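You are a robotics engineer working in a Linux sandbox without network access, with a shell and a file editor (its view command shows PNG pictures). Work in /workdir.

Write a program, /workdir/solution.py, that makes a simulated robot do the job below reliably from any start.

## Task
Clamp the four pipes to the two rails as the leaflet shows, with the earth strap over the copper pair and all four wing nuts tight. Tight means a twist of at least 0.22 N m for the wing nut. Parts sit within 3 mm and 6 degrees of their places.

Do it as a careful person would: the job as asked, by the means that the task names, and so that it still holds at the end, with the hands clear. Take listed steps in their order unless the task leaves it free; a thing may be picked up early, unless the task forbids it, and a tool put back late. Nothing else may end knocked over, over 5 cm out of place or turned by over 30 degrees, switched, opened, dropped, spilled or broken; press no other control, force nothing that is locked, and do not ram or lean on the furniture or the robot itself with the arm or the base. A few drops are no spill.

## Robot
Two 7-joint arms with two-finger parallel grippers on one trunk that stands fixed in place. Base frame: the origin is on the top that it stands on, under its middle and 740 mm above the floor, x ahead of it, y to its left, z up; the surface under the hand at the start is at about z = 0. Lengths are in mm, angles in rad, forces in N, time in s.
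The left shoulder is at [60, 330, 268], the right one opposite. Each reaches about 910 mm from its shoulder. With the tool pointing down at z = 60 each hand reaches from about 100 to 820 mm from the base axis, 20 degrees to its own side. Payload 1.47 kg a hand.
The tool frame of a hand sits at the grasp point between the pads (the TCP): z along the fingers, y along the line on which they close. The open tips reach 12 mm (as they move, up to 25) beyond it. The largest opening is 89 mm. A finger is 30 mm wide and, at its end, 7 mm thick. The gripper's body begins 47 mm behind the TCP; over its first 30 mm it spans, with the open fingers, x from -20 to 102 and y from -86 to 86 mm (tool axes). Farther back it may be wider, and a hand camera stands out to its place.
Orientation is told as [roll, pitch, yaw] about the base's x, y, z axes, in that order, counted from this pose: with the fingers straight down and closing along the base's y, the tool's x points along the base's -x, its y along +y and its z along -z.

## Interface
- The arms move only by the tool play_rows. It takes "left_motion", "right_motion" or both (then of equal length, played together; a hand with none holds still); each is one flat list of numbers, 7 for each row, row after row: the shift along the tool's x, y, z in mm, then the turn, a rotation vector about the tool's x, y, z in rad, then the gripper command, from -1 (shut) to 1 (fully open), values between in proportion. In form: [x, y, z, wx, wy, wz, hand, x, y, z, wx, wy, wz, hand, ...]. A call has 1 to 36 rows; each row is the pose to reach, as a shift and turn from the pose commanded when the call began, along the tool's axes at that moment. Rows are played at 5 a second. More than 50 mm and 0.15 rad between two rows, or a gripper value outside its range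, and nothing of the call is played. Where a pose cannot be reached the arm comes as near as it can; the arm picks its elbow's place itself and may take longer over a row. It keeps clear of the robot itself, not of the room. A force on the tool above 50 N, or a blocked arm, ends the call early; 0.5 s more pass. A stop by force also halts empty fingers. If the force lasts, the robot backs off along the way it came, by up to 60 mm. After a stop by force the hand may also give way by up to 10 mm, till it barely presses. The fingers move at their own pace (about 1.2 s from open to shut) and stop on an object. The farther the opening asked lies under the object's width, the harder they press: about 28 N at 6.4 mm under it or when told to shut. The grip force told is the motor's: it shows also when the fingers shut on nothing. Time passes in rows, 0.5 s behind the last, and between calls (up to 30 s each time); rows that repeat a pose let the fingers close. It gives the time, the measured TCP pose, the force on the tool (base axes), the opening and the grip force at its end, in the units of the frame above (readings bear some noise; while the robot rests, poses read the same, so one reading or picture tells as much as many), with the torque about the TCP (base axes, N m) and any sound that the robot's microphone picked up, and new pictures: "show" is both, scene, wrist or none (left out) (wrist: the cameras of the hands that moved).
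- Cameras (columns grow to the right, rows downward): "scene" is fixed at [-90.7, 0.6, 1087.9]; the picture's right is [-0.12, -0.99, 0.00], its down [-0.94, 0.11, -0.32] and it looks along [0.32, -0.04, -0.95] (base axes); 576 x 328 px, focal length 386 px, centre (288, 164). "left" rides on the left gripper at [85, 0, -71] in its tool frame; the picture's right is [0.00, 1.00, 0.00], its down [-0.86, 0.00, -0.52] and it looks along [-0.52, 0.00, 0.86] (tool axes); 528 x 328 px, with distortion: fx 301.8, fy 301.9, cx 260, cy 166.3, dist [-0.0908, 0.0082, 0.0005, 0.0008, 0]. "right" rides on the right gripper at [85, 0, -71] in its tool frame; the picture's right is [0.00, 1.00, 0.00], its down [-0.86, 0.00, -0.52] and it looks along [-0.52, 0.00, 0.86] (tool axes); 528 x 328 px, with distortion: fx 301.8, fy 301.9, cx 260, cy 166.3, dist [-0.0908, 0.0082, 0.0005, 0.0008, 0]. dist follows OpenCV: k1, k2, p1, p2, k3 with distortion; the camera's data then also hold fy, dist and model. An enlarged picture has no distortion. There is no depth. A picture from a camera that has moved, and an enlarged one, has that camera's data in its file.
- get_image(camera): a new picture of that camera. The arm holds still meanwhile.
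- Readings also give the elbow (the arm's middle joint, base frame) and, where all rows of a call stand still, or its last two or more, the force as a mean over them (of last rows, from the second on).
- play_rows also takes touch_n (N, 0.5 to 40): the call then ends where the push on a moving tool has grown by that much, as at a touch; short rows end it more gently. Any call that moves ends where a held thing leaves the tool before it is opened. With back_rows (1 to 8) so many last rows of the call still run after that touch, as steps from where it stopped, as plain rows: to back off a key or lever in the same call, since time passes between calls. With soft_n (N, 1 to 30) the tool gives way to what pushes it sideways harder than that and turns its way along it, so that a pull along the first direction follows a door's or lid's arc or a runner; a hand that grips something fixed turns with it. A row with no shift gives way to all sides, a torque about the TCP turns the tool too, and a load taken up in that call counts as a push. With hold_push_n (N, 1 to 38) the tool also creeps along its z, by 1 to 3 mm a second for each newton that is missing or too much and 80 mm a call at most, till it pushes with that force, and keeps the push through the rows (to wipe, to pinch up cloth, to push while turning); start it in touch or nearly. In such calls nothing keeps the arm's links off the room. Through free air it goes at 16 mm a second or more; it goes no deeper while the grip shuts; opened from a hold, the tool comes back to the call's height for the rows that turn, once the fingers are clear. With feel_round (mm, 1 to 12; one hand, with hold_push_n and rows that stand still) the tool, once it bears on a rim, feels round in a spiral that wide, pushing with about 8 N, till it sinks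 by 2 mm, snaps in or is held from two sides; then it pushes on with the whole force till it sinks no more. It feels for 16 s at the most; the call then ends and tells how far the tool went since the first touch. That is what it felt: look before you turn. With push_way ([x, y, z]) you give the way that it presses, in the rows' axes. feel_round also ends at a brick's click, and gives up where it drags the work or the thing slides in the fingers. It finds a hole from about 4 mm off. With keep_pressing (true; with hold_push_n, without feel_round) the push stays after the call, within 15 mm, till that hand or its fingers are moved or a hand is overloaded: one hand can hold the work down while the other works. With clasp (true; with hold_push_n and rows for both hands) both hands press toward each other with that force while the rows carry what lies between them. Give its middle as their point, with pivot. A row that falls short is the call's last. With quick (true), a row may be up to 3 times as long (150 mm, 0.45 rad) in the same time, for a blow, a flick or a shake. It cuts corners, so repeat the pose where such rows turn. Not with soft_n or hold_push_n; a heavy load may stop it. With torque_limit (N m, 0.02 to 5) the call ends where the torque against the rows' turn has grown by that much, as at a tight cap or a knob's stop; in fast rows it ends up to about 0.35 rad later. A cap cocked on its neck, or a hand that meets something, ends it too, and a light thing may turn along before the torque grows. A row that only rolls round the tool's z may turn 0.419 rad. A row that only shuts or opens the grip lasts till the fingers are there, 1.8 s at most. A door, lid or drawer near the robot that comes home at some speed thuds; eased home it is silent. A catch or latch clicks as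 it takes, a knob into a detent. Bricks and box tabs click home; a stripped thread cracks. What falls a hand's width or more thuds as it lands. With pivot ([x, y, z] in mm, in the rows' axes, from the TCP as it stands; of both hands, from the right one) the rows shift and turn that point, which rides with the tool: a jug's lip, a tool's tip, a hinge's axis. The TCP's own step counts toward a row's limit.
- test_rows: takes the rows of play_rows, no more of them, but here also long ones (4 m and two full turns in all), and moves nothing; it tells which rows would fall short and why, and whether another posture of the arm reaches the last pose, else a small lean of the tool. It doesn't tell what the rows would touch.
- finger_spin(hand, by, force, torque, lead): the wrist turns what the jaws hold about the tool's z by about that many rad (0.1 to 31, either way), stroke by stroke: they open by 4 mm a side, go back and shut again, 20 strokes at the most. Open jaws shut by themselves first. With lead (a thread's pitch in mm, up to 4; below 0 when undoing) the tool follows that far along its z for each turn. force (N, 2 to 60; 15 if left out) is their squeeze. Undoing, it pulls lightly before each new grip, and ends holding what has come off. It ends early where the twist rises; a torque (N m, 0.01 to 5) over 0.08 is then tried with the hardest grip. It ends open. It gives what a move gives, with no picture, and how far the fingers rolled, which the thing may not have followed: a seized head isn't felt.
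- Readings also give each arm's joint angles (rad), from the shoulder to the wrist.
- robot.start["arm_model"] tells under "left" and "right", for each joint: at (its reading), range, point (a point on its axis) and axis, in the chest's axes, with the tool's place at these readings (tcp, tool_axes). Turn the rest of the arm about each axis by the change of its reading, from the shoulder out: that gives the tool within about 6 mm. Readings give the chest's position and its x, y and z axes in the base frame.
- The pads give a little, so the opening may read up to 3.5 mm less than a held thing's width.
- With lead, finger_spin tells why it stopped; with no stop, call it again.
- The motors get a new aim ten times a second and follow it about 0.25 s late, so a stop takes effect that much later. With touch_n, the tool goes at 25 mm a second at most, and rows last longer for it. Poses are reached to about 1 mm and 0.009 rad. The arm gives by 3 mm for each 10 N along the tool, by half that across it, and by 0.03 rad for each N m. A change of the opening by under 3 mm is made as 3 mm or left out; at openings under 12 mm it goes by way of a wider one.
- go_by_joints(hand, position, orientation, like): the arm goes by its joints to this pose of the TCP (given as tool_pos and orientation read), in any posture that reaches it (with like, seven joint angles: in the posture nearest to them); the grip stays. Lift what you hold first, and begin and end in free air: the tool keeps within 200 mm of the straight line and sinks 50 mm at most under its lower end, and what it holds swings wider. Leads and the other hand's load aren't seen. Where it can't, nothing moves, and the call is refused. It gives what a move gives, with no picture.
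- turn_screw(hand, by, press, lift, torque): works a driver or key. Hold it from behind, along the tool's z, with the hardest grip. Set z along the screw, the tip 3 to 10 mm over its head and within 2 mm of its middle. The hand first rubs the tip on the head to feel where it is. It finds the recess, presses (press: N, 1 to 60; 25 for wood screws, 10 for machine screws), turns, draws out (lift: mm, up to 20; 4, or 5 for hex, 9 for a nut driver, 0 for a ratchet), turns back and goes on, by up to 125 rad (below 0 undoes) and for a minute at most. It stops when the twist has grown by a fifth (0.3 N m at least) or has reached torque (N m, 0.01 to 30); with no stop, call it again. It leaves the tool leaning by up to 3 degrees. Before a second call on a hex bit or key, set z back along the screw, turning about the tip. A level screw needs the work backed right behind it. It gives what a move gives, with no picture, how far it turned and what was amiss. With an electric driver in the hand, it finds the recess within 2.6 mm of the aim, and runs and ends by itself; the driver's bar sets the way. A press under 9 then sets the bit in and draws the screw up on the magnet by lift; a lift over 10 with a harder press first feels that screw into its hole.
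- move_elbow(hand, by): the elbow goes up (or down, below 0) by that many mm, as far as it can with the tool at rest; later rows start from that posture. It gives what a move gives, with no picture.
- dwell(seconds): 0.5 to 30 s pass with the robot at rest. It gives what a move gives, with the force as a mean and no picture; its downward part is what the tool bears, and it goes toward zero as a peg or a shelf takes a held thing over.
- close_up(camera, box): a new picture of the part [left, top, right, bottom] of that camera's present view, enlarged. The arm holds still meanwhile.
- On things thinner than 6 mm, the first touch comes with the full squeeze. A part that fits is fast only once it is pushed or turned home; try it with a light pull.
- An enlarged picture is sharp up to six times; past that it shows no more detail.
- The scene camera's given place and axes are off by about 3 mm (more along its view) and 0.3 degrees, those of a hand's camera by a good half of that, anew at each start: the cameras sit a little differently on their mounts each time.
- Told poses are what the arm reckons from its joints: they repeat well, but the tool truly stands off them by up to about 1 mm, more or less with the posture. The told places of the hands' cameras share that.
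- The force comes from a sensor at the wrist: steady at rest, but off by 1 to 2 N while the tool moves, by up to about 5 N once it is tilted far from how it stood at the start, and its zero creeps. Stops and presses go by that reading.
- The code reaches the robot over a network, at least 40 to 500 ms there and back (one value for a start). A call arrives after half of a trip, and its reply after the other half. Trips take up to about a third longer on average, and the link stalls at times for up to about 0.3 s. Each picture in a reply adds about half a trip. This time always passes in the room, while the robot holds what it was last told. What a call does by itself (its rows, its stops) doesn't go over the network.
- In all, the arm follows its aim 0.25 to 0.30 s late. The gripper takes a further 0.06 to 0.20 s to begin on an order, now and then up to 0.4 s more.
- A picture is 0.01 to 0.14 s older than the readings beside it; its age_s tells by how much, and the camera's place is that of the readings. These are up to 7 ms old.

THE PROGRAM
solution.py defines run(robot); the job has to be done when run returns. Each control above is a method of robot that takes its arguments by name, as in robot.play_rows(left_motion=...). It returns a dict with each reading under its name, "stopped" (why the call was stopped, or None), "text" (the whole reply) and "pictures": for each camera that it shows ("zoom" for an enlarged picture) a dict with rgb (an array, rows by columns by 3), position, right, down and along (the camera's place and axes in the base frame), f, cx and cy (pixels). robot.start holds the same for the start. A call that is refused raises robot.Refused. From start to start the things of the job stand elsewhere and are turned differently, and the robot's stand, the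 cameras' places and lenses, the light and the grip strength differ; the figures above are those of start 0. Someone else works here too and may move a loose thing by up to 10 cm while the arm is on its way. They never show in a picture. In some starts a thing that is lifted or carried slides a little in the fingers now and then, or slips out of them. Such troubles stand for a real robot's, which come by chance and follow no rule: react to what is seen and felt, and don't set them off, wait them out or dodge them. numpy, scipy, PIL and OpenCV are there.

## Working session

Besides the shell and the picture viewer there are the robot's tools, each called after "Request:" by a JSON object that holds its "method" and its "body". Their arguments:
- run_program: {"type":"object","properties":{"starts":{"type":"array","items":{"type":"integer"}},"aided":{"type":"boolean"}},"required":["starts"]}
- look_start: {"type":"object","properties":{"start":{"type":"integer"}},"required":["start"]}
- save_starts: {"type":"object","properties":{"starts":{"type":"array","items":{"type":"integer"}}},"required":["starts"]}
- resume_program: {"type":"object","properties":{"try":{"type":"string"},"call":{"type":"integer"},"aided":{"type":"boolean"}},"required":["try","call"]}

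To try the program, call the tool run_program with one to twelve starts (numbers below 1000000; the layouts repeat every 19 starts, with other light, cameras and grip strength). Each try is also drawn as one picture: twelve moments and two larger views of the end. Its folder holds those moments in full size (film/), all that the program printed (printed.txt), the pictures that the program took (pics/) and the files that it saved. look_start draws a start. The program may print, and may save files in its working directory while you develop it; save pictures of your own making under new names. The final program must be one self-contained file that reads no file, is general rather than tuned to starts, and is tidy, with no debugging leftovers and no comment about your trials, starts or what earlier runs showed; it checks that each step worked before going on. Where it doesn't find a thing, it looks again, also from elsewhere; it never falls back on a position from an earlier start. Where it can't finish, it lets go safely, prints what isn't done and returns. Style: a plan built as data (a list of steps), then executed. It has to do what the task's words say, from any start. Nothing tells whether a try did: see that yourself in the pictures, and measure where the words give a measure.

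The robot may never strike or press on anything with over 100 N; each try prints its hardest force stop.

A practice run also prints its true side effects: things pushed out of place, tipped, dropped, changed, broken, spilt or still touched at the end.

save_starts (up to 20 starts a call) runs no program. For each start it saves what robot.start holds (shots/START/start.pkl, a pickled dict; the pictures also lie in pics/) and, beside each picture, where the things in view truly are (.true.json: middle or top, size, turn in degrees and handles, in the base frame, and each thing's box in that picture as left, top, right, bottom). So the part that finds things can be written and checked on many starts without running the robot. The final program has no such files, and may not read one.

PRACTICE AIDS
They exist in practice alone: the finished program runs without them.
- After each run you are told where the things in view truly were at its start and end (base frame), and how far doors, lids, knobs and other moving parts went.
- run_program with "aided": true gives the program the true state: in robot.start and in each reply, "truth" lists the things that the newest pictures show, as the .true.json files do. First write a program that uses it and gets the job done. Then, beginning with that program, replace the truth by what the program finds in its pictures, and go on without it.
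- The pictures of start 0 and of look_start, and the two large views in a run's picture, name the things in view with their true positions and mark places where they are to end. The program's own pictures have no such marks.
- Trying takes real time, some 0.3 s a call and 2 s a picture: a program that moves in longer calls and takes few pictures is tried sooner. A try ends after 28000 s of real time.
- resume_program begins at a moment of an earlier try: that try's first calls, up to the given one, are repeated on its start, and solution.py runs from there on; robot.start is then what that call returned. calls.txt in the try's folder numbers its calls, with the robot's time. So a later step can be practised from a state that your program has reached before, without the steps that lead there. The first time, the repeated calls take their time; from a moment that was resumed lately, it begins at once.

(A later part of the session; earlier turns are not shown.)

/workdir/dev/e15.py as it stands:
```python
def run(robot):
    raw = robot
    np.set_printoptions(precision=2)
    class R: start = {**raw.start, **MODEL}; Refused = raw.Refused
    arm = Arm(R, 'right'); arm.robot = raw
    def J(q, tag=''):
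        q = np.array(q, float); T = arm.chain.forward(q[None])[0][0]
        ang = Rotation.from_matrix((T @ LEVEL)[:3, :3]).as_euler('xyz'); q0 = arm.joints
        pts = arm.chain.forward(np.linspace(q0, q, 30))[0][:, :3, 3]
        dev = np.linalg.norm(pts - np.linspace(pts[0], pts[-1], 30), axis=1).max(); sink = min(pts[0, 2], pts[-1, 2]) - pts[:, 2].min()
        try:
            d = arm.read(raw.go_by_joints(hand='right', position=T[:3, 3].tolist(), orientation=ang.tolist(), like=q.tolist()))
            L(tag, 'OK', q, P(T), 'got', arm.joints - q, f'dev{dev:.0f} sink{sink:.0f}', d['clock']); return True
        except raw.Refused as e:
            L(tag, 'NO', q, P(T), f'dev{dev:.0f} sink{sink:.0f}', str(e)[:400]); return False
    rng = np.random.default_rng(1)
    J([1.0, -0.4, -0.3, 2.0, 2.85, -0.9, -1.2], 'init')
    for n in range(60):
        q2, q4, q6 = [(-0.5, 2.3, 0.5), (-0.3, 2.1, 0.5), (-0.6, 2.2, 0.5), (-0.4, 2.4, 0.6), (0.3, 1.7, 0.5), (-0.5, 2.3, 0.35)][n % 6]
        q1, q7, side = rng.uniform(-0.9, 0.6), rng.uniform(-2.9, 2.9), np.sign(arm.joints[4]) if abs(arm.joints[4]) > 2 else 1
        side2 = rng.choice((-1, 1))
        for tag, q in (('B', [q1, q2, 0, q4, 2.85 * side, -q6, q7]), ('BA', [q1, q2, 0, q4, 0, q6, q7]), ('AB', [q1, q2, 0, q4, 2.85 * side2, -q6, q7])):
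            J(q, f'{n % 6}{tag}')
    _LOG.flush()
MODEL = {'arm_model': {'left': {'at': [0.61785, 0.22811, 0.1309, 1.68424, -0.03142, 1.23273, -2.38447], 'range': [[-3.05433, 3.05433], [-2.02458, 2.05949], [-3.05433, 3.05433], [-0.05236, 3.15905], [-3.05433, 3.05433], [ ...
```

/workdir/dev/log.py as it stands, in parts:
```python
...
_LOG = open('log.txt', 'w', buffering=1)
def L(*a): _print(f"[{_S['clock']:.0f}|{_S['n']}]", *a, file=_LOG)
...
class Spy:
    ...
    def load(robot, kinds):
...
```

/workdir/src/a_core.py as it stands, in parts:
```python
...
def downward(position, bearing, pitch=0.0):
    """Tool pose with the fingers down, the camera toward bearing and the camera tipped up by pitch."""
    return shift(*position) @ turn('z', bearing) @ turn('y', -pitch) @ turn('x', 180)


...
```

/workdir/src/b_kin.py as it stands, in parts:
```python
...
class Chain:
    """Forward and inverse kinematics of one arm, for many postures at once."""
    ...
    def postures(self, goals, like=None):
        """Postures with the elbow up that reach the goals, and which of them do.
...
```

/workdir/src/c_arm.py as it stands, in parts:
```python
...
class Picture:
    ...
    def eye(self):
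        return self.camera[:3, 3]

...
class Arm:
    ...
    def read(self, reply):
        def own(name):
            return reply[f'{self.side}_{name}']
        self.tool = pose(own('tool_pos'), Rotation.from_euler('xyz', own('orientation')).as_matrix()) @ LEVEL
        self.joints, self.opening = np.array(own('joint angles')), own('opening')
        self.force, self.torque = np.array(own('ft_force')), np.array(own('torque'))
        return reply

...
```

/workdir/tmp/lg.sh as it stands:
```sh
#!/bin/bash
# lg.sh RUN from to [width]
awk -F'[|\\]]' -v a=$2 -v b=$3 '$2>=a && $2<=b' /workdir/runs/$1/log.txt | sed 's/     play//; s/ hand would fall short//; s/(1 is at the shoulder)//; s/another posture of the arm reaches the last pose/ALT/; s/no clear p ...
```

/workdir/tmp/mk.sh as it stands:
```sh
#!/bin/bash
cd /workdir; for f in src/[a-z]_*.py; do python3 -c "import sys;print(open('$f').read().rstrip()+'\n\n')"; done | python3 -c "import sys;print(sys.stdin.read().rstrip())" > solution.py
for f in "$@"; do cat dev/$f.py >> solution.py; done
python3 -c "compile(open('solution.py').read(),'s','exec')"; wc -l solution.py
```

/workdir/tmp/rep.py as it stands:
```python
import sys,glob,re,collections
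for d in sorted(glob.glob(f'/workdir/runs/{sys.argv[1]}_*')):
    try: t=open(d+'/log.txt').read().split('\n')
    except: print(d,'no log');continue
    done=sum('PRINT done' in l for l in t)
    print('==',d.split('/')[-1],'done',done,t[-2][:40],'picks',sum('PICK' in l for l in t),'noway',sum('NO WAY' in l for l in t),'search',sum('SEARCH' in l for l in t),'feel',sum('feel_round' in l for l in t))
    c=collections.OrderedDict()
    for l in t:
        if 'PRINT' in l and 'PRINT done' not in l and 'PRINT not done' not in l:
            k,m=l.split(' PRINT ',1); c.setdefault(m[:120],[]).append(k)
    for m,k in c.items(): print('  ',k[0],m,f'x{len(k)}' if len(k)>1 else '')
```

Request:
{"method": "run_program", "body": {"starts": [0,4,6,8,9,10]}}

```text
start 0: the program ran to its end; ended at 2904 s after 1558 calls; force stops 1, the hardest at 50 N; side effects: none; picture: runs/046_start0/film.png
truly, at the start (base frame, mm): small clamp saddle middle [145.0, -122.0, 11.0], turned 8.0 degrees; small clamp top middle [332.0, -246.0, 11.0], turned 52.0 degrees; hot copper pipe middle [340.0, 203.0, 17.0], turned -90.0 degrees; small clamp saddle middle [230.0, -254.0, 11.0], turned 99.0 degrees; small clamp top middle [41.0, -119.0, 11.0], turned 77.0 degrees; cold copper pipe middle [340.0, 253.0, 17.0], turned -90.0 degrees; large clamp saddle middle [177.0, -467.0, 14.0], turned 122.0 degrees; large clamp top middle [374.0, -441.0, 13.0], turned -74.0 degrees; waste pipe middle [340.0, 308.0, 22.0], turned -90.0 degrees; large clamp saddle middle [248.0, -374.0, 14.0], turned -88.0 degrees; large clamp top middle [442.0, -229.0, 13.0], turned 57.0 degrees; waste pipe middle [340.0, 369.0, 22.0], turned -90.0 degrees; earth strap middle [180.0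, 234.0, 10.0], turned -71.0 degrees; wing nut middle [421.0, 158.0, 7.0], turned -168.0 degrees; wing nut middle [451.0, 27.0, 7.0], turned 34.0 degrees; wing nut middle [29.0, -238.0, 7.0], turned 116.0 degrees
truly, at the end (base frame, mm): small clamp top middle [275.0, 53.0, 54.0], turned 90.0 degrees; hot copper pipe middle [339.0, 74.0, 43.0], turned -90.0 degrees; small clamp top middle [405.0, 53.0, 53.0], turned 90.0 degrees; cold copper pipe middle [340.0, 32.0, 43.0], turned -90.0 degrees; large clamp saddle middle [275.0, -65.0, 35.0], turned -90.0 degrees; large clamp top middle [276.0, -65.0, 61.0], turned 90.0 degrees; waste pipe middle [339.0, -91.0, 48.0], turned -90.0 degrees; large clamp saddle middle [405.0, -66.0, 35.0], turned 90.0 degrees; large clamp top middle [406.0, -65.0, 61.0], turned 90.0 degrees; waste pipe middle [340.0, -39.0, 48.0], turned -90.0 degrees; earth strap middle [340.0, 53.0, 74.0], turned 0.0 degrees; wing nut middle [275.0, 52.0, 77.0], turned 6.0 degrees; wing nut middle [275.0, -66.0, 84.0], turned -45.0 degrees; wing nut middle [405.0, 52.0, 77.0], turned 137.0 degrees; wing nut middle [80.0, -257.0, 7.0], turned -3.0 degrees; lock bolt middle [212.0, -766.0, 32.0], turned -90.0 degrees
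stopped: gave up after 20 attempts
end 2904.0 1558

start 4: the program ran to its end; ended at 1535 s after 908 calls; force stops 0; side effects: none; picture: runs/046_start4/film.png
truly, at the start (base frame, mm): small clamp saddle middle [86.0, 109.0, 11.0], turned 177.0 degrees; small clamp top middle [244.0, -19.0, 11.0], turned 97.0 degrees; hot copper pipe middle [340.0, 403.0, 17.0], turned -90.0 degrees; small clamp top middle [186.0, -203.0, 11.0], turned -86.0 degrees; cold copper pipe middle [340.0, 453.0, 17.0], turned -90.0 degrees; large clamp saddle middle [140.0, -26.0, 14.0], turned -99.0 degrees; large clamp top middle [403.0, -199.0, 13.0], turned -85.0 degrees; waste pipe middle [340.0, 508.0, 22.0], turned -90.0 degrees; large clamp saddle middle [334.0, -250.0, 14.0], turned -114.0 degrees; large clamp top middle [527.0, -92.0, 13.0], turned -22.0 degrees; waste pipe middle [340.0, 569.0, 22.0], turned -90.0 degrees; earth strap middle [99.0, 559.0, 10.0], turned -8.0 degrees; wing nut middle [174.0, 133.0, 7.0], turned 62.0 degrees; wing nut middle [468.0, 254.0, 7.0], turned 159.0 degrees; wing nut middle [76.0, 222.0, 7.0], turned 93.0 degrees; leaflet middle [643.0, 188.0, 133.0], turned -86.0 degrees
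truly, at the end (base frame, mm): small clamp top middle [275.0, 252.0, 54.0], turned 90.0 degrees; hot copper pipe middle [340.0, 273.0, 43.0], turned -90.0 degrees; small clamp top middle [404.0, 252.0, 53.0], turned -90.0 degrees; cold copper pipe middle [339.0, 231.0, 43.0], turned -90.0 degrees; large clamp saddle middle [405.0, 134.0, 35.0], turned -90.0 degrees; large clamp top middle [405.0, 134.0, 61.0], turned -90.0 degrees; waste pipe middle [340.0, 108.0, 48.0], turned -90.0 degrees; large clamp top middle [275.0, 134.0, 61.0], turned 90.0 degrees; waste pipe middle [340.0, 160.0, 48.0], turned -90.0 degrees; earth strap middle [340.0, 253.0, 74.0], turned 0.0 degrees; wing nut middle [275.0, 134.0, 84.0], turned 76.0 degrees; wing nut middle [275.0, 252.0, 77.0], turned -139.0 degrees; wing nut middle [405.0, 134.0, 84.0], turned 170.0 degrees; cone spring middle [215.0, 880.0, 12.0], turned -20.0 degrees; cone spring middle [215.0, 940.0, 12.0], turned -90.0 degrees; connector channel middle [170.0, -785.0, 12.0], turned -92.0 degrees
end 1534.5 908

start 6: the program ran to its end; ended at 2425 s after 1318 calls; force stops 0; side effects: none; picture: runs/046_start6/film.png
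truly, at the start (base frame, mm): small clamp saddle middle [363.0, -620.0, 11.0], turned 82.0 degrees; small clamp top middle [242.0, -729.0, 11.0], turned -28.0 degrees; hot copper pipe middle [290.0, -47.0, 17.0], turned -90.0 degrees; small clamp saddle middle [389.0, -518.0, 11.0], turned 96.0 degrees; small clamp top middle [62.0, -457.0, 11.0], turned 32.0 degrees; cold copper pipe middle [290.0, 3.0, 17.0], turned -90.0 degrees; large clamp saddle middle [41.0, -680.0, 14.0], turned -102.0 degrees; large clamp top middle [213.0, -565.0, 13.0], turned -123.0 degrees; waste pipe middle [290.0, 58.0, 22.0], turned -90.0 degrees; large clamp saddle middle [485.0, -520.0, 14.0], turned -168.0 degrees; large clamp top middle [487.0, -668.0, 13.0], turned 62.0 degrees; waste pipe middle [290.0, 119.0, 22.0], turned -90.0 degrees; earth strap middle [160.0, -255.0, 10.0], turned 92.0 degrees; wing nut middle [154.0, -144.0, 7.0], turned -10.0 degrees; wing nut middle [405.0, -253.0, 6.0], turned 178.0 degrees; wing nut middle [136.0, -16.0, 7.0], turned 125.0 degrees
truly, at the end (base frame, mm): small clamp saddle middle [225.0, -199.0, 32.0], turned -90.0 degrees; small clamp top middle [225.0, -199.0, 53.0], turned 90.0 degrees; hot copper pipe middle [290.0, -178.0, 43.0], turned -90.0 degrees; small clamp saddle middle [356.0, -198.0, 32.0], turned -90.0 degrees; small clamp top middle [356.0, -198.0, 54.0], turned -90.0 degrees; cold copper pipe middle [289.0, -220.0, 43.0], turned -90.0 degrees; large clamp saddle middle [355.0, -316.0, 35.0], turned 90.0 degrees; large clamp top middle [356.0, -316.0, 61.0], turned 90.0 degrees; waste pipe middle [290.0, -290.0, 48.0], turned -90.0 degrees; large clamp saddle middle [226.0, -316.0, 35.0], turned 90.0 degrees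; large clamp top middle [226.0, -316.0, 61.0], turned 90.0 degrees; waste pipe middle [291.0, -342.0, 48.0], turned 90.0 degrees; earth strap middle [291.0, -198.0, 74.0], turned -179.0 degrees; wing nut middle [526.0, 52.0, 11.0], turned -72.0 degrees; wing nut middle [361.0, 290.0, 11.0], turned 150.0 degrees; wing nut middle [355.0, -198.0, 77.0], turned -93.0 degrees
stopped: gave up after 20 attempts
end 2424.8 1318

start 8: the program ran to its end; ended at 1754 s after 970 calls; force stops 0; side effects: none; picture: runs/046_start8/film.png
truly, at the start (base frame, mm): small clamp saddle middle [196.0, -202.0, 11.0], turned -94.0 degrees; small clamp top middle [281.0, -536.0, 11.0], turned 137.0 degrees; hot copper pipe middle [340.0, 103.0, 17.0], turned -90.0 degrees; small clamp saddle middle [421.0, -578.0, 11.0], turned 156.0 degrees; small clamp top middle [450.0, -301.0, 11.0], turned -29.0 degrees; cold copper pipe middle [340.0, 153.0, 17.0], turned -90.0 degrees; large clamp saddle middle [220.0, -391.0, 14.0], turned 154.0 degrees; large clamp top middle [327.0, -359.0, 13.0], turned -75.0 degrees; waste pipe middle [340.0, 208.0, 22.0], turned -90.0 degrees; large clamp saddle middle [582.0, -450.0, 14.0], turned 40.0 degrees; large clamp top middle [415.0, -409.0, 13.0], turned -99.0 degrees; waste pipe middle [340.0, 269.0, 22.0], turned -90.0 degrees; earth strap middle [124.0, 112.0, 10.0], turned 136.0 degrees; wing nut middle [42.0, -230.0, 7.0], turned -128.0 degrees; leaflet middle [641.0, -96.0, 133.0], turned -90.0 degrees; lock bolt middle [278.0, -814.0, 32.0], turned -90.0 degrees
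truly, at the end (base frame, mm): small clamp saddle middle [405.0, -48.0, 32.0], turned -90.0 degrees; small clamp top middle [404.0, -48.0, 53.0], turned -90.0 degrees; hot copper pipe middle [340.0, -26.0, 43.0], turned -90.0 degrees; small clamp top middle [274.0, -47.0, 54.0], turned 89.0 degrees; cold copper pipe middle [339.0, -68.0, 43.0], turned -90.0 degrees; large clamp saddle middle [406.0, -165.0, 35.0], turned -90.0 degrees; large clamp top middle [275.0, -165.0, 61.0], turned 90.0 degrees; waste pipe middle [340.0, -139.0, 48.0], turned -90.0 degrees; large clamp saddle middle [275.0, -165.0, 35.0], turned 90.0 degrees; large clamp top middle [405.0, -165.0, 61.0], turned 90.0 degrees; waste pipe middle [340.0, -191.0, 48.0], turned -90.0 degrees; earth strap middle [340.0, -47.0, 74.0], turned 1.0 degrees; wing nut middle [405.0, -166.0, 84.0], turned -40.0 degrees; lock bolt middle [212.0, -866.0, 32.0], turned -90.0 degrees; lock bolt middle [212.0, -814.0, 32.0], turned -90.0 degrees; lock bolt middle [278.0, -866.0, 32.0], turned -90.0 degrees
end 1753.5 970

start 9: the program ran to its end; ended at 1523 s after 962 calls; force stops 0; side effects: none; picture: runs/046_start9/film.png
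truly, at the start (base frame, mm): small clamp saddle middle [180.0, 115.0, 11.0], turned 111.0 degrees; small clamp top middle [222.0, -105.0, 11.0], turned -35.0 degrees; hot copper pipe middle [340.0, 403.0, 17.0], turned -90.0 degrees; small clamp saddle middle [111.0, 103.0, 11.0], turned -77.0 degrees; small clamp top middle [104.0, -141.0, 11.0], turned -32.0 degrees; cold copper pipe middle [340.0, 453.0, 17.0], turned -90.0 degrees; large clamp saddle middle [209.0, -2.0, 14.0], turned -7.0 degrees; large clamp top middle [354.0, -140.0, 13.0], turned -79.0 degrees; waste pipe middle [340.0, 508.0, 22.0], turned -90.0 degrees; large clamp saddle middle [203.0, -288.0, 14.0], turned 175.0 degrees; large clamp top middle [495.0, -170.0, 13.0], turned 11.0 degrees; waste pipe middle [340.0, 569.0, 22.0], turned -90.0 degrees; earth strap middle [148.0, 487.0, 10.0], turned -133.0 degrees; wing nut middle [476.0, 219.0, 7.0], turned -172.0 degrees; wing nut middle [421.0, -97.0, 7.0], turned -130.0 degrees; leaflet middle [614.0, 103.0, 133.0], turned -91.0 degrees
truly, at the end (base frame, mm): small clamp top middle [274.0, 252.0, 53.0], turned -90.0 degrees; hot copper pipe middle [341.0, 273.0, 43.0], turned -90.0 degrees; small clamp top middle [405.0, 252.0, 54.0], turned -90.0 degrees; cold copper pipe middle [340.0, 231.0, 43.0], turned -90.0 degrees; large clamp saddle middle [405.0, 134.0, 35.0], turned -90.0 degrees; large clamp top middle [275.0, 134.0, 61.0], turned -90.0 degrees; waste pipe middle [340.0, 160.0, 48.0], turned -90.0 degrees; large clamp top middle [404.0, 134.0, 61.0], turned 90.0 degrees; waste pipe middle [340.0, 108.0, 48.0], turned -90.0 degrees; earth strap middle [341.0, 251.0, 74.0], turned -180.0 degrees; wing nut middle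 [275.0, 252.0, 77.0], turned -73.0 degrees; wing nut middle [405.0, 134.0, 84.0], turned 170.0 degrees; connector channel middle [170.0, -785.0, 12.0], turned -92.0 degrees; cone spring middle [275.0, 910.0, 12.0], turned 120.0 degrees; cone spring middle [275.0, 850.0, 12.0], turned -170.0 degrees; short splice rail middle [265.0, -700.0, 23.0], turned -93.0 degrees
end 1522.7 962

start 10: the program ran to its end; ended at 1064 s after 832 calls; force stops 0; side effects: none; picture: runs/046_start10/film.png
truly, at the start (base frame, mm): small clamp saddle middle [424.0, -291.0, 11.0], turned 22.0 degrees; small clamp top middle [324.0, -285.0, 11.0], turned -54.0 degrees; hot copper pipe middle [340.0, 153.0, 17.0], turned -90.0 degrees; small clamp top middle [310.0, -393.0, 11.0], turned -138.0 degrees; cold copper pipe middle [340.0, 203.0, 17.0], turned -90.0 degrees; large clamp saddle middle [264.0, -515.0, 14.0], turned 126.0 degrees; large clamp top middle [540.0, -326.0, 13.0], turned -127.0 degrees; waste pipe middle [340.0, 258.0, 22.0], turned -90.0 degrees; large clamp saddle middle [207.0, -379.0, 14.0], turned -131.0 degrees; large clamp top middle [410.0, -421.0, 13.0], turned -86.0 degrees; waste pipe middle [340.0, 319.0, 22.0], turned -90.0 degrees; wing nut middle [488.0, 11.0, 7.0], turned 100.0 degrees; wing nut middle [83.0, -146.0, 7.0], turned 8.0 degrees; wing nut middle [125.0, -59.0, 7.0], turned 17.0 degrees; wing nut middle [460.0, -89.0, 7.0], turned 76.0 degrees; leaflet middle [648.0, -43.0, 133.0], turned -85.0 degrees
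truly, at the end (base frame, mm): small clamp saddle middle [406.0, 2.0, 32.0], turned 90.0 degrees; small clamp top middle [276.0, 3.0, 54.0], turned 90.0 degrees; hot copper pipe middle [340.0, 23.0, 43.0], turned -90.0 degrees; small clamp saddle middle [276.0, 3.0, 32.0], turned -90.0 degrees; small clamp top middle [405.0, 2.0, 54.0], turned -90.0 degrees; cold copper pipe middle [339.0, -19.0, 43.0], turned -90.0 degrees; large clamp saddle middle [276.0, -115.0, 35.0], turned -90.0 degrees; large clamp top middle [404.0, -115.0, 61.0], turned -90.0 degrees; waste pipe middle [339.0, -141.0, 48.0], turned -90.0 degrees; large clamp saddle middle [405.0, -115.0, 35.0], turned 90.0 degrees; large clamp top middle [276.0, -115.0, 61.0], turned 90.0 degrees; waste pipe middle [339.0, -89.0, 48.0], turned -90.0 degrees; earth strap middle [452.0, -288.0, 11.0], turned -6.0 degrees; wing nut middle [531.0, 232.0, 7.0], turned 85.0 degrees; wing nut middle [83.0, -146.0, 7.0], turned 8.0 degrees; wing nut middle [125.0, -59.0, 7.0], turned 17.0 degrees
stopped: gave up after 20 attempts
end 1063.9 832
```

```bash
cd /workdir; python3 tmp/rep.py 046
```

```text
== 046_start0 done 20 [2904|1558] END cpu 358.617547226 picks 22 noway 3 search 21 feel 2
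   [327|228] room beside the plate: the fingers shut on 16 mm instead of 32 mm 
   [368|252] room beside the plate: the wing nut can't be pushed that way 
   [402|270] room beside the plate: the fingers shut on 16 mm instead of 21 mm 
   [1484|889] wing nut on the far large top: no hand gets at the wing nut x19
   [2895|1555] stopped: gave up after 20 attempts 
== 046_start10 done 13 [1064|832] END cpu 189.686906969 picks 27 noway 2 search 12 feel 3
   [209|165] large saddle on the far rail: the fingers shut on 0 mm instead of 30 mm 
   [219|172] large saddle on the far rail: the large saddle isn't where it was seen 
   [329|254] room beside the plate: the wing nut slipped out of the fingers 
   [607|549] earth strap over the copper pair: the earth strap slipped out of the fingers x2
   [1059|830] stopped: gave up after 20 attempts 
== 046_start4 done 22 [1534|908] END cpu 83.597638048 picks 22 noway 0 search 0 feel 1
== 046_start6 done 18 [2425|1318] END cpu 272.965546963 picks 35 noway 3 search 7 feel 2
   [197|118] small saddle on the near rail: the right hand doesn't get to the seat x3
   [341|207] large saddle on the near rail: the fingers shut on 0 mm instead of 30 mm 
   [416|254] large saddle on the far rail: the large saddle isn't where it was seen 
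   [470|285] large saddle on the far rail: the large saddle doesn't sit right 
   [660|455] LEANT: the right upper arm leant on something, up to 7 N [1.279, -0.052, 0.093, 2.091, 0.122, 0.604, -0.234] 
   [663|456] LEANT: the right upper arm leant on something, up to 4 N [0.182, -0.497, 0.023, 2.896, -0.401, 0.237, 0.569] 
   [1886|1090] wing nut on the near large top: the right hand doesn't get to the seat x3
   [2419|1316] stopped: gave up after 20 attempts 
== 046_start8 done 22 [1754|970] END cpu 119.790134916 picks 23 noway 4 search 3 feel 3
   [1441|832] wing nut on the far large top: the fingers shut on 14 mm instead of 21 mm 
== 046_start9 done 22 [1523|962] END cpu 82.127748964 picks 25 noway 1 search 1 feel 3
   [1047|735] wing nut on the near large top: the wing nut slipped out of the fingers 
```

```bash
cd /workdir; tmp/lg.sh 046_start0 205 330 200 | grep -v "test " | head -60; tmp/lg.sh 046_start0 840 900 200 | grep -v "test " | head -20
```

```text
[302|211] l {'touch_n': 3} [502.5 489.8  25.5] F [0.3 0.1 0.6] Tz -0.01 w 38.9 q7 -0.117 ['st 15: touch']
[304|213] SET DOWN [520.2 490.1  10.6]
[316|221] inspect wing nut [449.8  28.9   6.8] moved [-2.6 -0.6  0.1] q0.85 up-0.19 
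[319|223] PICK wing nut left w 31.7 [454.4  25.6  28.4] b-8 l0 cost 20.0 relay
[322|224] l {'touch_n': 2} [454.5  26.2  24.8] F [ 0.3 -0.3  0.3] Tz 0.0 w 40.8 q7 0.532 
[327|228] PRINT room beside the plate: the fingers shut on 16 mm instead of 32 mm
[345|239] inspect wing nut [445.4  22.1   6.7] moved [-4.4 -6.8 -0.1] q0.87 up-0.19 
[350|242] PUSH wing nut right [445.4  22.1   6.7] [445.9 -11.1  28.8] b1 l0 by [-0.8 55.   0. ] cost 38.0
[352|243] r {'touch_n': 3} [445.6 -11.5  28.7] F [-0.1 -0.4  0.9] Tz 0.01 w 0.0 q7 0.689 
[354|244] r {'touch_n': 12} [445.1  12.5  29.9] F [ 0.1 -0.6  0.7] Tz 0.0 w 0.0 q7 0.73 ['st 7: the force on the tool passed its limit at 50 N (the readings are from after the s']
[357|246] SEARCH wing nut [445.2  38.7   6.7]
[368|252] found [  30. -236.] q0.89 u-0.2; [ 81. -11.] q0.76 u-0.2; [520. 490.] q0.90 u1.0; [447.  29.] q0.95 u-0.2
[368|252] PRINT room beside the plate: the wing nut can't be pushed that way
[385|260] inspect wing nut [447.2  28.3   6.5] moved [ 0.4 -0.4 -0.3] q0.70 up-0.17 
[392|263] inspect wing nut [447.5  28.8   6.6] moved [0.3 0.5 0.1] q0.79 up-0.18 
[394|265] PICK wing nut right w 21 [455.2  27.4  28.1] b170 l10 cost 33.7 relay
[397|266] r {'touch_n': 2} [455.8  27.4  27.7] F [-0.6 -0.9  2.2] Tz -0.01 w 31.3 q7 -2.381 ['st 8: touch']
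[402|270] PRINT room beside the plate: the fingers shut on 16 mm instead of 21 mm
[422|281] inspect wing nut [445.5  27.5   6.8] moved [-2.  -1.3  0.2] q0.74 up-0.19 
[424|283] PICK wing nut left w 21 [453.2  29.2  28.1] b-167 l10 cost 38.7 relay
[427|284] l {'touch_n': 2} [453.5  29.2  26.6] F [0.  0.1 0.8] Tz 0.0 w 31.3 q7 -2.463 ['st 8: touch']
[431|288]   load [0. 0. 0. 0. 0. 0.] borne 0.41 w20.0 
[443|296] l {'touch_n': 3} [558.5 338.   28.2] F [0.  0.1 0.8] Tz 0.0 w 20.0 q7 -1.663 ['st 14: touch']
[446|298] SET DOWN [560.4 329.8   6.7]
[446|298] PRINT done: room beside the plate
[452|303] inspect hot pipe [340.1 203.7  17.2] moved [ 1.3  0.8 -0. ] q0.87 up1.00 
[454|305] PICK hot pipe left w 22 [340.1 203.7  37.4] b0 l0 cost 2.0 direct
[456|306] l {'touch_n': 4} [339.8 203.5  37.5] F [-0.2  0.1 -0.2] Tz -0.01 w 30.8 q7 0.428 
[459|308]   load [0. 0. 0. 0. 0. 0.] borne 1.00 w21.6 
[466|313] l {'touch_n': 4} [339.7  74.3  64.3] F [ 0.4  0.5 -1.4] Tz 0.0 w 21.6 q7 0.749 ['st 11: touch']
[466|313]   lowered over -0.0 (from 38.0) [ 0.1 -0.2]
[466|313]   seated -0.0 [ 0.4  0.5 -1.4]
[470|318]   confirm [-0.5 -0.1  0.   0.   0.  -0.1] 0.73 
[470|318] PRINT done: hot pipe in the left grooves
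[475|322] inspect cold pipe [340.2 253.8  17.1] moved [ 1.3  1.2 -0. ] q0.85 up1.00 
[478|324] PICK cold pipe left w 22 [340.2 253.8  37.4] b0 l0 cost 2.0 direct
[480|325] l {'touch_n': 4} [340.2 253.7  37.5] F [-0.1  0.1  0.3] Tz 0.0 w 31.6 q7 0.255 
[483|327]   load [0. 0. 0. 0. 0. 0.] borne 1.00 w21.6 
[1397|842]   NO WAY right [ -10.8 -203.5   93.7] b106 l33 from [ 150.1 -890.   370. ] b-81 l0 [-1.388, 0.365, -0.037, 1.161, 0.016, 1.618, -0.01]
[1400|844]   NO WAY right [ -32.7 -208.8   81.6] b157 l45 from [ 150.1 -890.   370. ] b-81 l0 [-1.386, 0.365, -0.037, 1.161, 0.016, 1.618, -0.009]
[1411|850] inspect wing nut [  29.6 -236.4    6.2] moved [-0.3 -0.4 -0.5] q0.87 up-0.16 
[1414|852] PUSH wing nut right [  29.6 -236.4    6.2] [  -1.  -227.7   32.5] b-4 l47 by [194.5 -14.6   0. ] cost 26.7
[1416|853] r {'touch_n': 3} [  -1.  -227.    32.3] F [0.2 0.  0.3] Tz -0.06 w 15.1 q7 1.325 
[1424|854] r {'touch_n': 12} [ 178.9 -241.    32.4] F [ 0.4 -0.3  0. ] Tz -0.1 w 15.1 q7 1.098 
[1426|855] r {'touch_n': 12} [ 193.9 -242.5   32.4] F [ 0.3 -0.2  0.5] Tz -0.08 w 15.1 q7 1.077 
[1428|857] SEARCH wing nut [ 166.  -246.6    6.2]
[1431|859] found [  81. -255.] q0.84 u-0.2
[1438|863] inspect wing nut [  81.2 -254.9    6.5] moved [ 0.5  0.5 -0.3] q0.56 up-0.18 
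[1461|876] inspect wing nut [  80.8 -256.3    6.5] moved [-0.4 -1.4 -0. ] q0.80 up-0.18 
[1484|888] inspect wing nut [  79.9 -255.2    6.4] moved [-0.9  1.1 -0. ] q0.76 up-0.18 
[1484|889] PRINT wing nut on the far large top: no hand gets at the wing nut
[1484|889] SEARCH wing nut [340.1  -8.8  -0. ]
[1502|896] found [  80. -255.] q0.76 u-0.2; [433.  61.] q0.93 u-0.4; [433.  93.] q0.56 u-0.4
[1509|899] inspect wing nut [  80.7 -255.5    6.4] moved [ 0.9 -0.3 -0. ] q0.56 up-0.18 
```

```bash
cd /workdir; tmp/lg.sh 046_start10 535 700 200 | grep -v "test " | head -70
```

```text
[597|540] inspect earth strap [134.4 210.    9.9] moved [ 1.8  0.9 -0.2] q0.79 up1.00 
[598|542] PICK earth strap right w 22 [133.6 206.9  31.6] b-105 l10 cost 3.9 direct
[600|543] r {'touch_n': 4} [133.8 206.9  31.7] F [-1.1 -1.4  0.7] Tz -0.02 w 36.9 q7 -2.909 
[603|546]   load [ 0.2  0.1 -0.5 -0.  -0.5  0.1] borne 0.78 w22.0 
[607|549]     go_b r  [253.9 121.5 166.5] F [ 2.  -0.8 -0.6] Tz -0.01 w 0.0 q7 -1.126 ['heard: thud', 'stopped: the held thing left the tool']
[607|549] PRINT earth strap over the copper pair: the earth strap slipped out of the fingers
[607|549] SEARCH earth strap [253.9 121.5 166.5]
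[620|555] found [242. 144.] q0.56 u0.0
[634|563] inspect earth strap [240.8 143.3  11. ] moved [-1.5 -0.8  0. ] q0.72 up-0.01 
[637|565] PICK earth strap right w 10 [243.5 147.5  33.8] b147 l0 cost 21.8 relay
[639|566] r {'touch_n': 4} [244.1 147.4  34. ] F [-0.8 -0.5  0.6] Tz 0.0 w 26.0 q7 -1.34 
[641|569]   load [-0.6 -3.   0.6 -0.2 -0.4  0.7] borne 0.65 w12.0 
[652|575] r {'touch_n': 3} [ 444.4 -329.5   33.6] F [-1.  -0.6  1. ] Tz -0.01 w 12.0 q7 -1.534 ['st 15: touch']
[654|577] SET DOWN [ 439.8 -330.2   11. ]
[661|581] inspect earth strap [ 441.2 -328.2   11. ] moved [1.3 2.  0. ] q0.67 up-0.01 
[665|583] PICK earth strap right w 10 [ 446.2 -328.4   34.2] b88 l0 cost 23.9 relay
[667|584] r {'touch_n': 4} [ 446.1 -328.6   34.5] F [-0.8 -0.4  0.4] Tz 0.0 w 25.3 q7 -1.532 
[669|587]   load [-3.  -3.5  0.8 -0.2 -0.2  0.2] borne 0.64 w12.0 
[675|591] r {'touch_n': 3} [ 444.4 -327.4   34.3] F [-1.1 -0.5  0.7] Tz 0.0 w 12.0 q7 -1.529 ['st 15: touch']
[677|593] SET DOWN [ 440.1 -329.9   11. ]
[684|597] inspect earth strap [ 441.2 -327.5   11. ] moved [ 1.1  2.4 -0. ] q0.67 up-0.00 
[688|599] PICK earth strap right w 10 [ 446.2 -327.7   33.9] b88 l0 cost 25.8 relay
[690|600] r {'touch_n': 4} [ 446.5 -327.6   33.9] F [-0.8 -0.7  0.5] Tz 0.0 w 25.3 q7 -1.531 
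[692|603]   load [-2.7 -3.8  0.8 -0.1 -0.2  0.6] borne 0.63 w12.0 
[699|607] r {'touch_n': 3} [ 444.2 -327.6   34.3] F [-0.8 -0.9  0.8] Tz 0.0 w 12.0 q7 -1.529 ['st 15: touch']
[701|609] SET DOWN [ 439.9 -330.2   11. ]
[708|613] inspect earth strap [ 441.2 -327.2   11. ] moved [ 1.2  3.  -0. ] q0.71 up-0.01 
[712|615] PICK earth strap right w 10 [ 446.2 -327.4   34.3] b88 l0 cost 27.9 relay
[714|616] r {'touch_n': 4} [ 445.8 -327.1   34.4] F [-1.4 -1.   0.3] Tz 0.0 w 25.3 q7 -1.529 
[716|619]   load [-2.8 -3.6  0.8 -0.2 -0.2  0.1] borne 0.57 w12.0 
[722|623] r {'touch_n': 3} [ 444.6 -327.    30.6] F [-1.4 -0.7  0.7] Tz 0.0 w 12.0 q7 -1.527 
[725|625] SET DOWN [ 440.2 -329.9   11. ]
[732|629] inspect earth strap [ 440.9 -327.    11. ] moved [ 0.7  2.9 -0. ] q0.66 up-0.00 
[735|631] PICK earth strap right w 10 [ 445.9 -327.2   33.9] b88 l0 cost 29.8 relay
[737|632] r {'touch_n': 4} [ 446.  -327.3   33.8] F [-1.1 -0.9  0.5] Tz 0.0 w 25.3 q7 -1.527 
[740|634] r  [ 445.8 -327.3   76.9] F [-1.1 -0.8  0. ] Tz -0.01 w 0.0 q7 -1.524 ['st 3: the held thing left the tool']
[740|634] PRINT earth strap over the copper pair: the earth strap slipped out of the fingers
[740|634] SEARCH earth strap [ 445.8 -327.3   76.9]
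[741|636] found [ 438. -328.] q0.59 u0.0
[748|639] inspect earth strap [ 439.5 -326.7   10.7] moved [ 1.9  1.  -0.3] q0.57 up-0.01 
[752|641] PUSH earth strap right [ 439.5 -326.7   10.7] [ 481.5 -354.    25.7] b57 l0 by [-46.1  29.9   0. ] cost 31.6
[754|642] r {'touch_n': 3} [ 481.5 -354.    25.4] F [-1.1 -0.9  0.3] Tz 0.0 w 0.0 q7 -1.063 
[756|643] r {'touch_n': 12} [ 435.  -324.1   25.9] F [-0.9 -0.9  0.2] Tz -0.01 w 0.0 q7 -0.981 
[759|645] SEARCH earth strap [ 406.9 -305.7   10.7]
[761|647] found [ 414. -316.] q0.75 u-0.0
[768|651] inspect earth strap [ 414.2 -314.9   11. ] moved [0.3 0.7 0. ] q0.74 up-0.01 
[771|653] PICK earth strap right w 10 [ 419.  -316.3   33.9] b74 l0 cost 29.8 relay
[773|654] r {'touch_n': 4} [ 419.1 -316.4   33.4] F [-1.  -0.7  0.2] Tz -0.01 w 26.0 q7 -1.255 
[776|657]   load [-2.7 -3.5  0.8 -0.1 -0.3  0.7] borne 0.64 w12.0 
[782|661] r {'touch_n': 3} [ 405.1 -328.5   33.6] F [-1.4 -1.2  0.9] Tz -0.01 w 12.0 q7 -1.29 ['st 15: touch']
[784|663] SET DOWN [ 400.3 -330.    11. ]
[791|667] inspect earth strap [ 401.5 -327.4   11. ] moved [1.2 2.6 0. ] q0.74 up-0.00 
[795|669] PICK earth strap right w 10 [ 406.3 -328.8   33.9] b74 l0 cost 31.8 relay
[797|670] r {'touch_n': 4} [ 406.3 -328.7   34. ] F [-1.4 -0.7  0.6] Tz -0.01 w 25.3 q7 -1.29 
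[799|673]   load [-2.8 -3.5  0.8 -0.1 -0.2  0.7] borne 0.62 w12.0 
[806|677] r {'touch_n': 3} [ 405.2 -328.2   34. ] F [-1.2 -1.2  0.8] Tz 0.0 w 12.0 q7 -1.288 ['st 15: touch']
[808|679] SET DOWN [ 400.4 -329.9   11. ]
[815|683] inspect earth strap [ 401.6 -327.5   11. ] moved [ 1.3  2.4 -0. ] q0.56 up-0.00 
[819|685] PUSH earth strap right [ 401.6 -327.5   11. ] [ 430.6 -344.8   25.7] b59 l0 by [-47.3  28.1   0. ] cost 31.4
[821|686] r {'touch_n': 3} [ 430.7 -344.9   25.3] F [-0.9 -0.6  0.3] Tz -0.01 w 0.0 q7 -1.073 
[824|687] r {'touch_n': 12} [ 383.7 -316.4   26.3] F [-0.9 -1.1  0.2] Tz -0.01 w 0.0 q7 -0.988 
[827|689] SEARCH earth strap [ 368.6 -307.9   11. ]
[831|693] found [ 365. -306.] q0.66 u-0.0
[839|697] inspect earth strap [ 365.  -305.1   11. ] moved [0.4 0.5 0. ] q0.73 up-0.01 
[843|699] PICK earth strap right w 10 [ 369.3 -307.6   33.9] b59 l0 cost 33.8 relay
[845|700] r {'touch_n': 4} [ 369.4 -307.5   34.1] F [-0.9 -1.2  0.5] Tz -0.01 w 26.4 q7 -0.955 
```

```bash
cd /workdir; tmp/lg.sh 046_start6 66 135 230 | grep -v "test " | head -20; tmp/lg.sh 046_start6 250 300 200 | grep -v "test " | head -30;  tmp/lg.sh 046_start6 440 470 230 | head -20
```

```text
[140|67] PICK small saddle right w 30.0 [ 361.2 -636.9   32.6] b-98 l0 cost 4.3 direct
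[143|68] r {'touch_n': 4} [ 361.2 -636.4   32.2] F [-0.1 -0.1  0.4] Tz 0.0 w 46.4 q7 0.956 
[146|71]   load [ 1.2  0.3 -0.5  0.  -0.8 -0.1] borne 0.89 w30.0 
[197|118]   NO WAY right [ 226.3 -214.4  153. ] b-90 l0 from [338.1 188.8 416.2] b2 l68 [1.353, -0.176, -0.241, 2.122, 1.429, 0.236, -0.55]
[197|118] PRINT small saddle on the near rail: the right hand doesn't get to the seat
[197|118] PRINT small saddle on the near rail: the right hand doesn't get to the seat
[197|118] PRINT small saddle on the near rail: the right hand doesn't get to the seat
[207|122] r {'touch_n': 3} [472.2  84.2  33.1] F [ 0.3 -0.4  0.7] Tz 0.01 w 30.0 q7 -1.299 ['st 14: touch']
[209|124] SET DOWN [480.8  70.1  11. ]
[230|134] inspect small saddle [480.1  71.2  10.8] moved [-0.7  1.  -0.2] q0.99 up1.00 
[416|254] PRINT large saddle on the far rail: the large saddle isn't where it was seen
[416|254] SEARCH large saddle [  41.4 -680.7   12.9]
[419|256] found [ 109. -736.] q0.87 u1.0
[423|259] inspect large saddle [ 109.1 -735.4   12.8] moved [ 0.1  0.1 -0.6] q0.94 up1.00 
[426|261] PICK large saddle right w 30.0 [ 109.1 -735.4   35.5] b-105 l0 cost 1.4 direct
[428|262] r {'touch_n': 4} [ 109.3 -735.7   35.5] F [ 0.2 -0.5  0.3] Tz 0.01 w 45.6 q7 0.387 
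[432|265]   load [ 1.7  0.5 -1.3 -0.  -1.2 -0.1] borne 0.96 w30.0 
[438|271]   stud [-0.1  0.5  0. ] 0.71
[441|274]   stud [0.9 0.5 0. ] 0.72
[441|275]   load [ 0.1 -0.1  0.  -0.   0.   0. ] borne 0.98 w30.0 
[446|277] r {'touch_n': 4} [ 355.8 -313.9  119.9] F [ 0.1 -0.7  0.4] Tz 0.0 w 30.0 q7 -1.515 ['st 5: touch']
[446|277]   lowered over 62.1 (from 71.7) [0.1 0.3]
[448|278] r {'touch_n': 6} [ 355.9 -314.3  119.5] F [-0.1 -1.9  0.3] Tz 0.01 w 30.0 q7 -1.515 ['st 2: touch']
[448|279]   load [ 0.1 -0.1 -0.1 -0.   0.   0. ] borne 0.94 w30.0 
[465|280] r {'hold_push_n': 6, 'feel_round': 4} [ 356.3 -316.3   56.8] F [-0.4  0.1  1.2] Tz 0.01 w 30.0 q7 -1.503 ['the right tool went since the first touch: [0.1, -1.8, -2.2]', 'st 3: it sank and b
[465|280]   seated -1.1 [-0.4  0.1  1.2]
[470|285] PRINT large saddle on the far rail: the large saddle doesn't sit right
[474|289] inspect large saddle [ 356.8 -317.9   31.8] moved [ 0.3  0.2 -0.1] q0.83 up1.00 
[477|291] PICK large saddle right w 30.0 [ 356.8 -317.9   54.3] b90 l0 cost 1.4 direct
[479|292] r {'touch_n': 4} [ 356.9 -317.5   54.5] F [-0.4 -0.4  0.3] Tz 0.01 w 45.6 q7 -1.522 
[484|296]   load [ 0.4  0.4  0.7  0.1 -0.3 -0. ] borne 0.96 w30.0 
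[651|442]   load [ 0.6 -0.6 -0.4  0.  -0.6  0.2] borne 0.88 w22.0 
[660|455] PRINT LEANT: the right upper arm leant on something, up to 7 N [1.279, -0.052, 0.093, 2.091, 0.122, 0.604, -0.234]
[660|455]     go_b l  [ 162.6 -223.4  298.2] F [ 2.7  0.6 -2.5] Tz 0.23 w 22.0 q7 -0.234 ['the right upper arm leant on something, up to 7 N']
[663|456] PRINT LEANT: the right upper arm leant on something, up to 4 N [0.182, -0.497, 0.023, 2.896, -0.401, 0.237, 0.569]
[663|456]     go_b l  [431.2 248.8 170.5] F [ 0.2 -0.7  0.6] Tz 0.07 w 22.0 q7 0.569 ['the right upper arm leant on something, up to 4 N']
[672|460] l {'touch_n': 3} [430.9 249.1  34. ] F [-0.1 -0.4  0.5] Tz 0.05 w 22.0 q7 2.555 ['st 13: touch']
[675|462] SET DOWN [439.9 249.7  10. ]
[693|470] inspect wing nut [291.7 -97.7   6.2] moved [ 0.8  0.9 -0.6] q0.93 up-0.32 
```

```bash
cd /workdir; tmp/lg.sh 046_start6 1040 1200 200 | grep -v "test " | grep -v "touch_n" | head -50
```

```text
[1824|1041]   load [-0.4 -0.8 -0.5 -0.5 -0.1  0.1] borne 0.93 w38.8 
[1839|1049] SET DOWN [ 360.  -610.4   10.6]
[1848|1054] inspect wing nut [ 365.6 -602.9   10.4] moved [ 5.6  7.5 -0.2] q0.67 up1.00 
[1852|1056] PICK wing nut right w 4 [ 365.6 -602.9   36.2] b-29 l0 cost 5.6 direct
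[1858|1060]   load [ 0.3  0.2 -0.2 -0.   0.7 -0.1] borne 0.82 w4.0 
[1886|1090] PRINT wing nut on the near large top: the right hand doesn't get to the seat
[1886|1090] PRINT wing nut on the near large top: the right hand doesn't get to the seat
[1886|1090] PRINT wing nut on the near large top: the right hand doesn't get to the seat
[1908|1103] SET DOWN [360.  230.1  10.6]
[1936|1113] inspect wing nut [359.3 229.9  10.3] moved [-0.7 -0.2 -0.2] q0.67 up1.00 
[1942|1115] PICK wing nut left w 39 [359.2 230.   28. ] b60 l0 cost 10.5 relay
[1949|1119]   load [ 0.7  0.7 -0.6 -0.1 -0.2  0.1] borne 0.92 w38.4 
[1960|1125] SET DOWN [360.2 249.9  10.5]
[1972|1129] inspect wing nut [360.5 249.6  10.3] moved [ 0.4 -0.2 -0.3] q0.68 up1.00 
[1979|1131] PICK wing nut left w 39 [360.5 249.8  28. ] b60 l0 cost 12.5 relay
[1985|1135]   load [ 0.6  0.3 -0.5  0.1 -0.1  0.1] borne 0.93 w38.4 
[1996|1141] SET DOWN [359.9 249.8  10.5]
[2008|1145] inspect wing nut [360.3 249.8  10.3] moved [ 0.4  0.  -0.3] q0.70 up1.00 
[2015|1147] PICK wing nut left w 39 [360.3 250.   28. ] b60 l0 cost 14.5 relay
[2021|1151]   load [ 0.7 -0.1 -0.6 -0.3 -0.1  0.1] borne 0.90 w38.4 
[2032|1157] SET DOWN [360.1 250.2  10.6]
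[2044|1161] inspect wing nut [360.5 250.2  10.3] moved [ 0.4 -0.  -0.2] q0.69 up1.00 
[2051|1163] PICK wing nut left w 39 [360.4 250.3  28. ] b60 l0 cost 16.5 relay
[2057|1167]   load [ 0.7  0.1 -0.7 -0.  -0.1  0.1] borne 0.93 w38.4 
[2067|1173] SET DOWN [359.9 250.4  10.6]
[2080|1177] inspect wing nut [360.3 250.5  10.3] moved [ 0.4  0.1 -0.3] q0.71 up1.00 
[2087|1179] PICK wing nut left w 39 [360.2 250.6  28. ] b60 l0 cost 18.5 relay
[2093|1183]   load [ 0.7  0.5 -0.6  0.1 -0.1  0.1] borne 0.93 w38.4 
[2105|1189] SET DOWN [360.6 250.1  10.6]
[2117|1193] inspect wing nut [360.7 250.1  10.2] moved [ 0.1  0.  -0.3] q0.69 up1.00 
[2126|1196] PICK wing nut left w 39 [360.7 250.2  27.9] b60 l0 cost 20.5 relay
[2132|1200]   load [ 0.7  0.5 -0.5  0.1 -0.1  0.1] borne 0.93 w38.4 
```

```bash
cd /workdir; sed -n 70,102p runs/046_start6/calls.txt | tr '\n' ';'; grep -n "COLUMN\|^MAST" src/d_shapes.py | head; cat tmp/res.sh
```

```text
70 146.0 s play_rows;71 146.5 s close_up;72 147.4 s test_rows;73 149.0 s go_by_joints;74 150.8 s go_by_joints;75 154.1 s go_by_joints;76 157.3 s go_by_joints;77 160.4 s go_by_joints;78 167.9 s go_by_joints;79 169.2 s go_by_joints;80 172.4 s go_by_joints;81 180.0 s go_by_joints;82 181.2 s go_by_joints;83 184.5 s go_by_joints;84 192.2 s go_by_joints;85 193.6 s go_by_joints;86 196.7 s go_by_joints;87 201.1 s go_by_joints;88 201.5 s test_rows;89 202.7 s play_rows;90 206.6 s play_rows;91 208.0 s play_rows;92 209.4 s play_rows;93 212.1 s go_by_joints;94 213.7 s go_by_joints;95 216.0 s go_by_joints;96 218.5 s go_by_joints;97 220.3 s go_by_joints;98 223.0 s play_rows;99 223.5 s test_rows;100 226.6 s go_by_joints;101 229.7 s go_by_joints;102 230.1 s close_up;220:COLUMN = Shape([lathe([(63, 0), (63, 10)], METAL), lathe([(50, 10), (50, 330)], METAL)], 100)
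221:MAST = Shape([lathe([(47, 0), (47, 105)], METAL), lathe([(35, 105), (35, 700)], DARK, turn('y', -12))], 100)
#!/bin/bash
# tmp/res.sh RUN NN [extra [count]]: append resume from state NN of that run; prints the call number
f=$(ls /workdir/runs/$1/state$2_*.bin); echo "_resume('$(cat $f)', ${3:-0}, ${4:-99})" >> /workdir/solution.py; echo call $(basename $f .bin | cut -d_ -f2)
```

View /workdir/runs/046_start6/film.png

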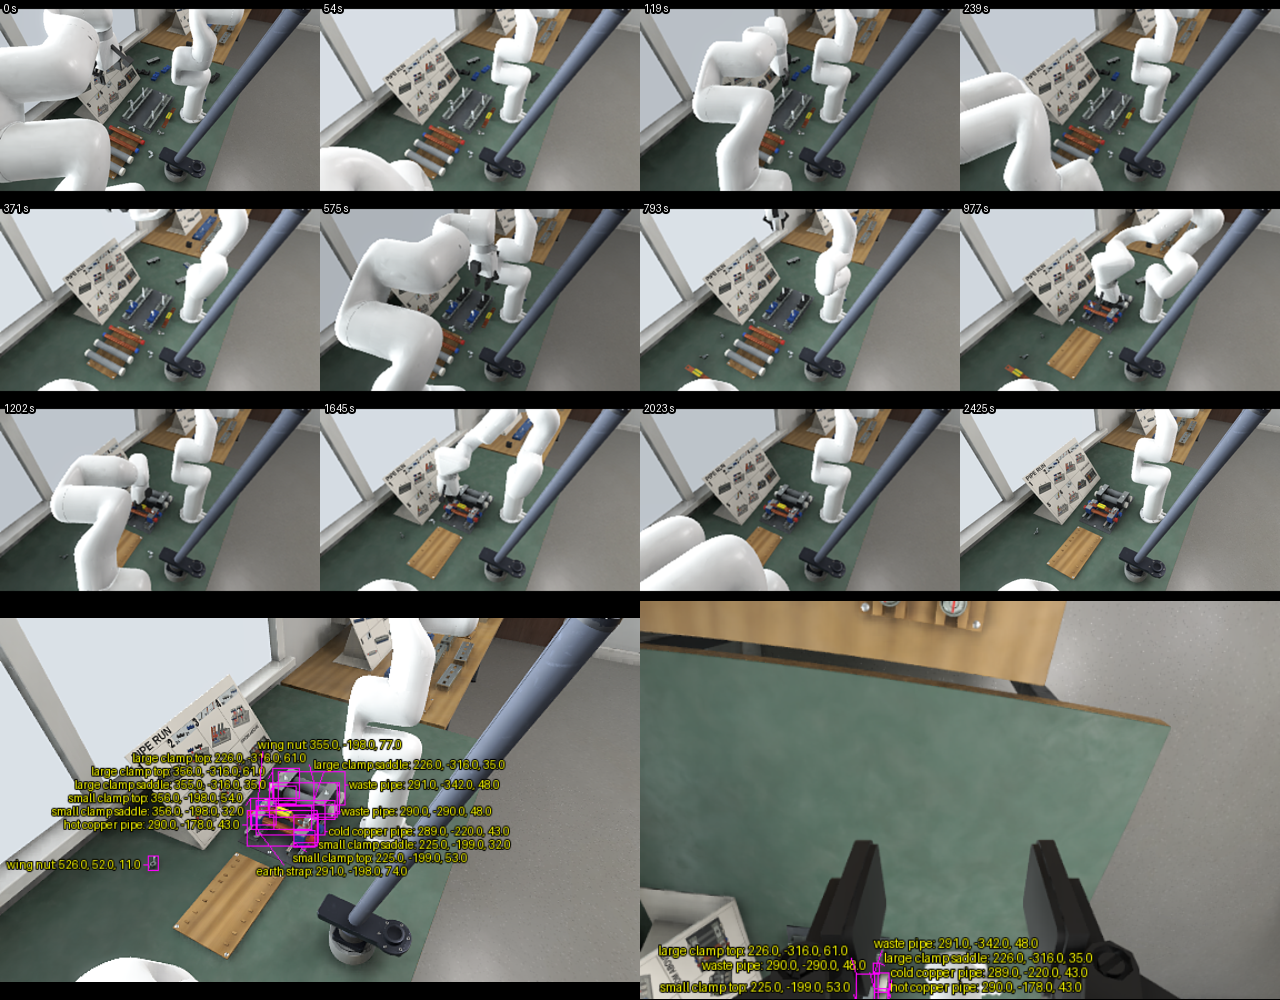

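```bash
cd /workdir; python3 - <<'E'
s=open('dev/e15.py').read()
a=s.index("    rng = np.random"); b=s.index("    _LOG.flush()")
s=s[:a]+'''    L(arm.chain.axes[1], Chain(R.start, 'left').axes[1])
    goal = downward((226.3, -214.4, 153), -90); (post,), ok = arm.chain.postures(goal); L('goal', post, ok)
    def walk(*stops, tag=''):
        for stop in stops:
            for q in np.linspace(arm.joints, stop, int(np.linalg.norm(stop - arm.joints) / 0.7) + 2)[1:]: J(q, tag)
    walk(post, tag='direct')
    home = np.array([0.6, 0.05, 0, 1.7, 0, 1.39, post[6]])
    walk(home, tag='home')
    A = np.array([0.6, -0.3, 0, 2.3, 0, -0.7, post[6]]); B = A + 2.85 * np.eye(7)[4] * np.sign(post[4])
    walk(A, B, post, tag='p1'); walk(B, A, home, tag='p1back')
    A = np.array([0.6, -0.3, 0, 2.3, 0, 0.7, post[6]]); B = A + 2.85 * np.eye(7)[4] * np.sign(post[4])
    walk(A, B, post, tag='p2'); walk(B, A, home, tag='p2back')
'''+s[b:s.index('MODEL =')]
import pickle
d=pickle.load(open('/workdir/shots/6/start.pkl','rb'))
open('dev/e15.py','w').write(s+'MODEL = '+repr({k:d[k] for k in ('arm_model',)})+'\n')
E
tmp/mk.sh log e15
```

```text
2321 solution.py
```

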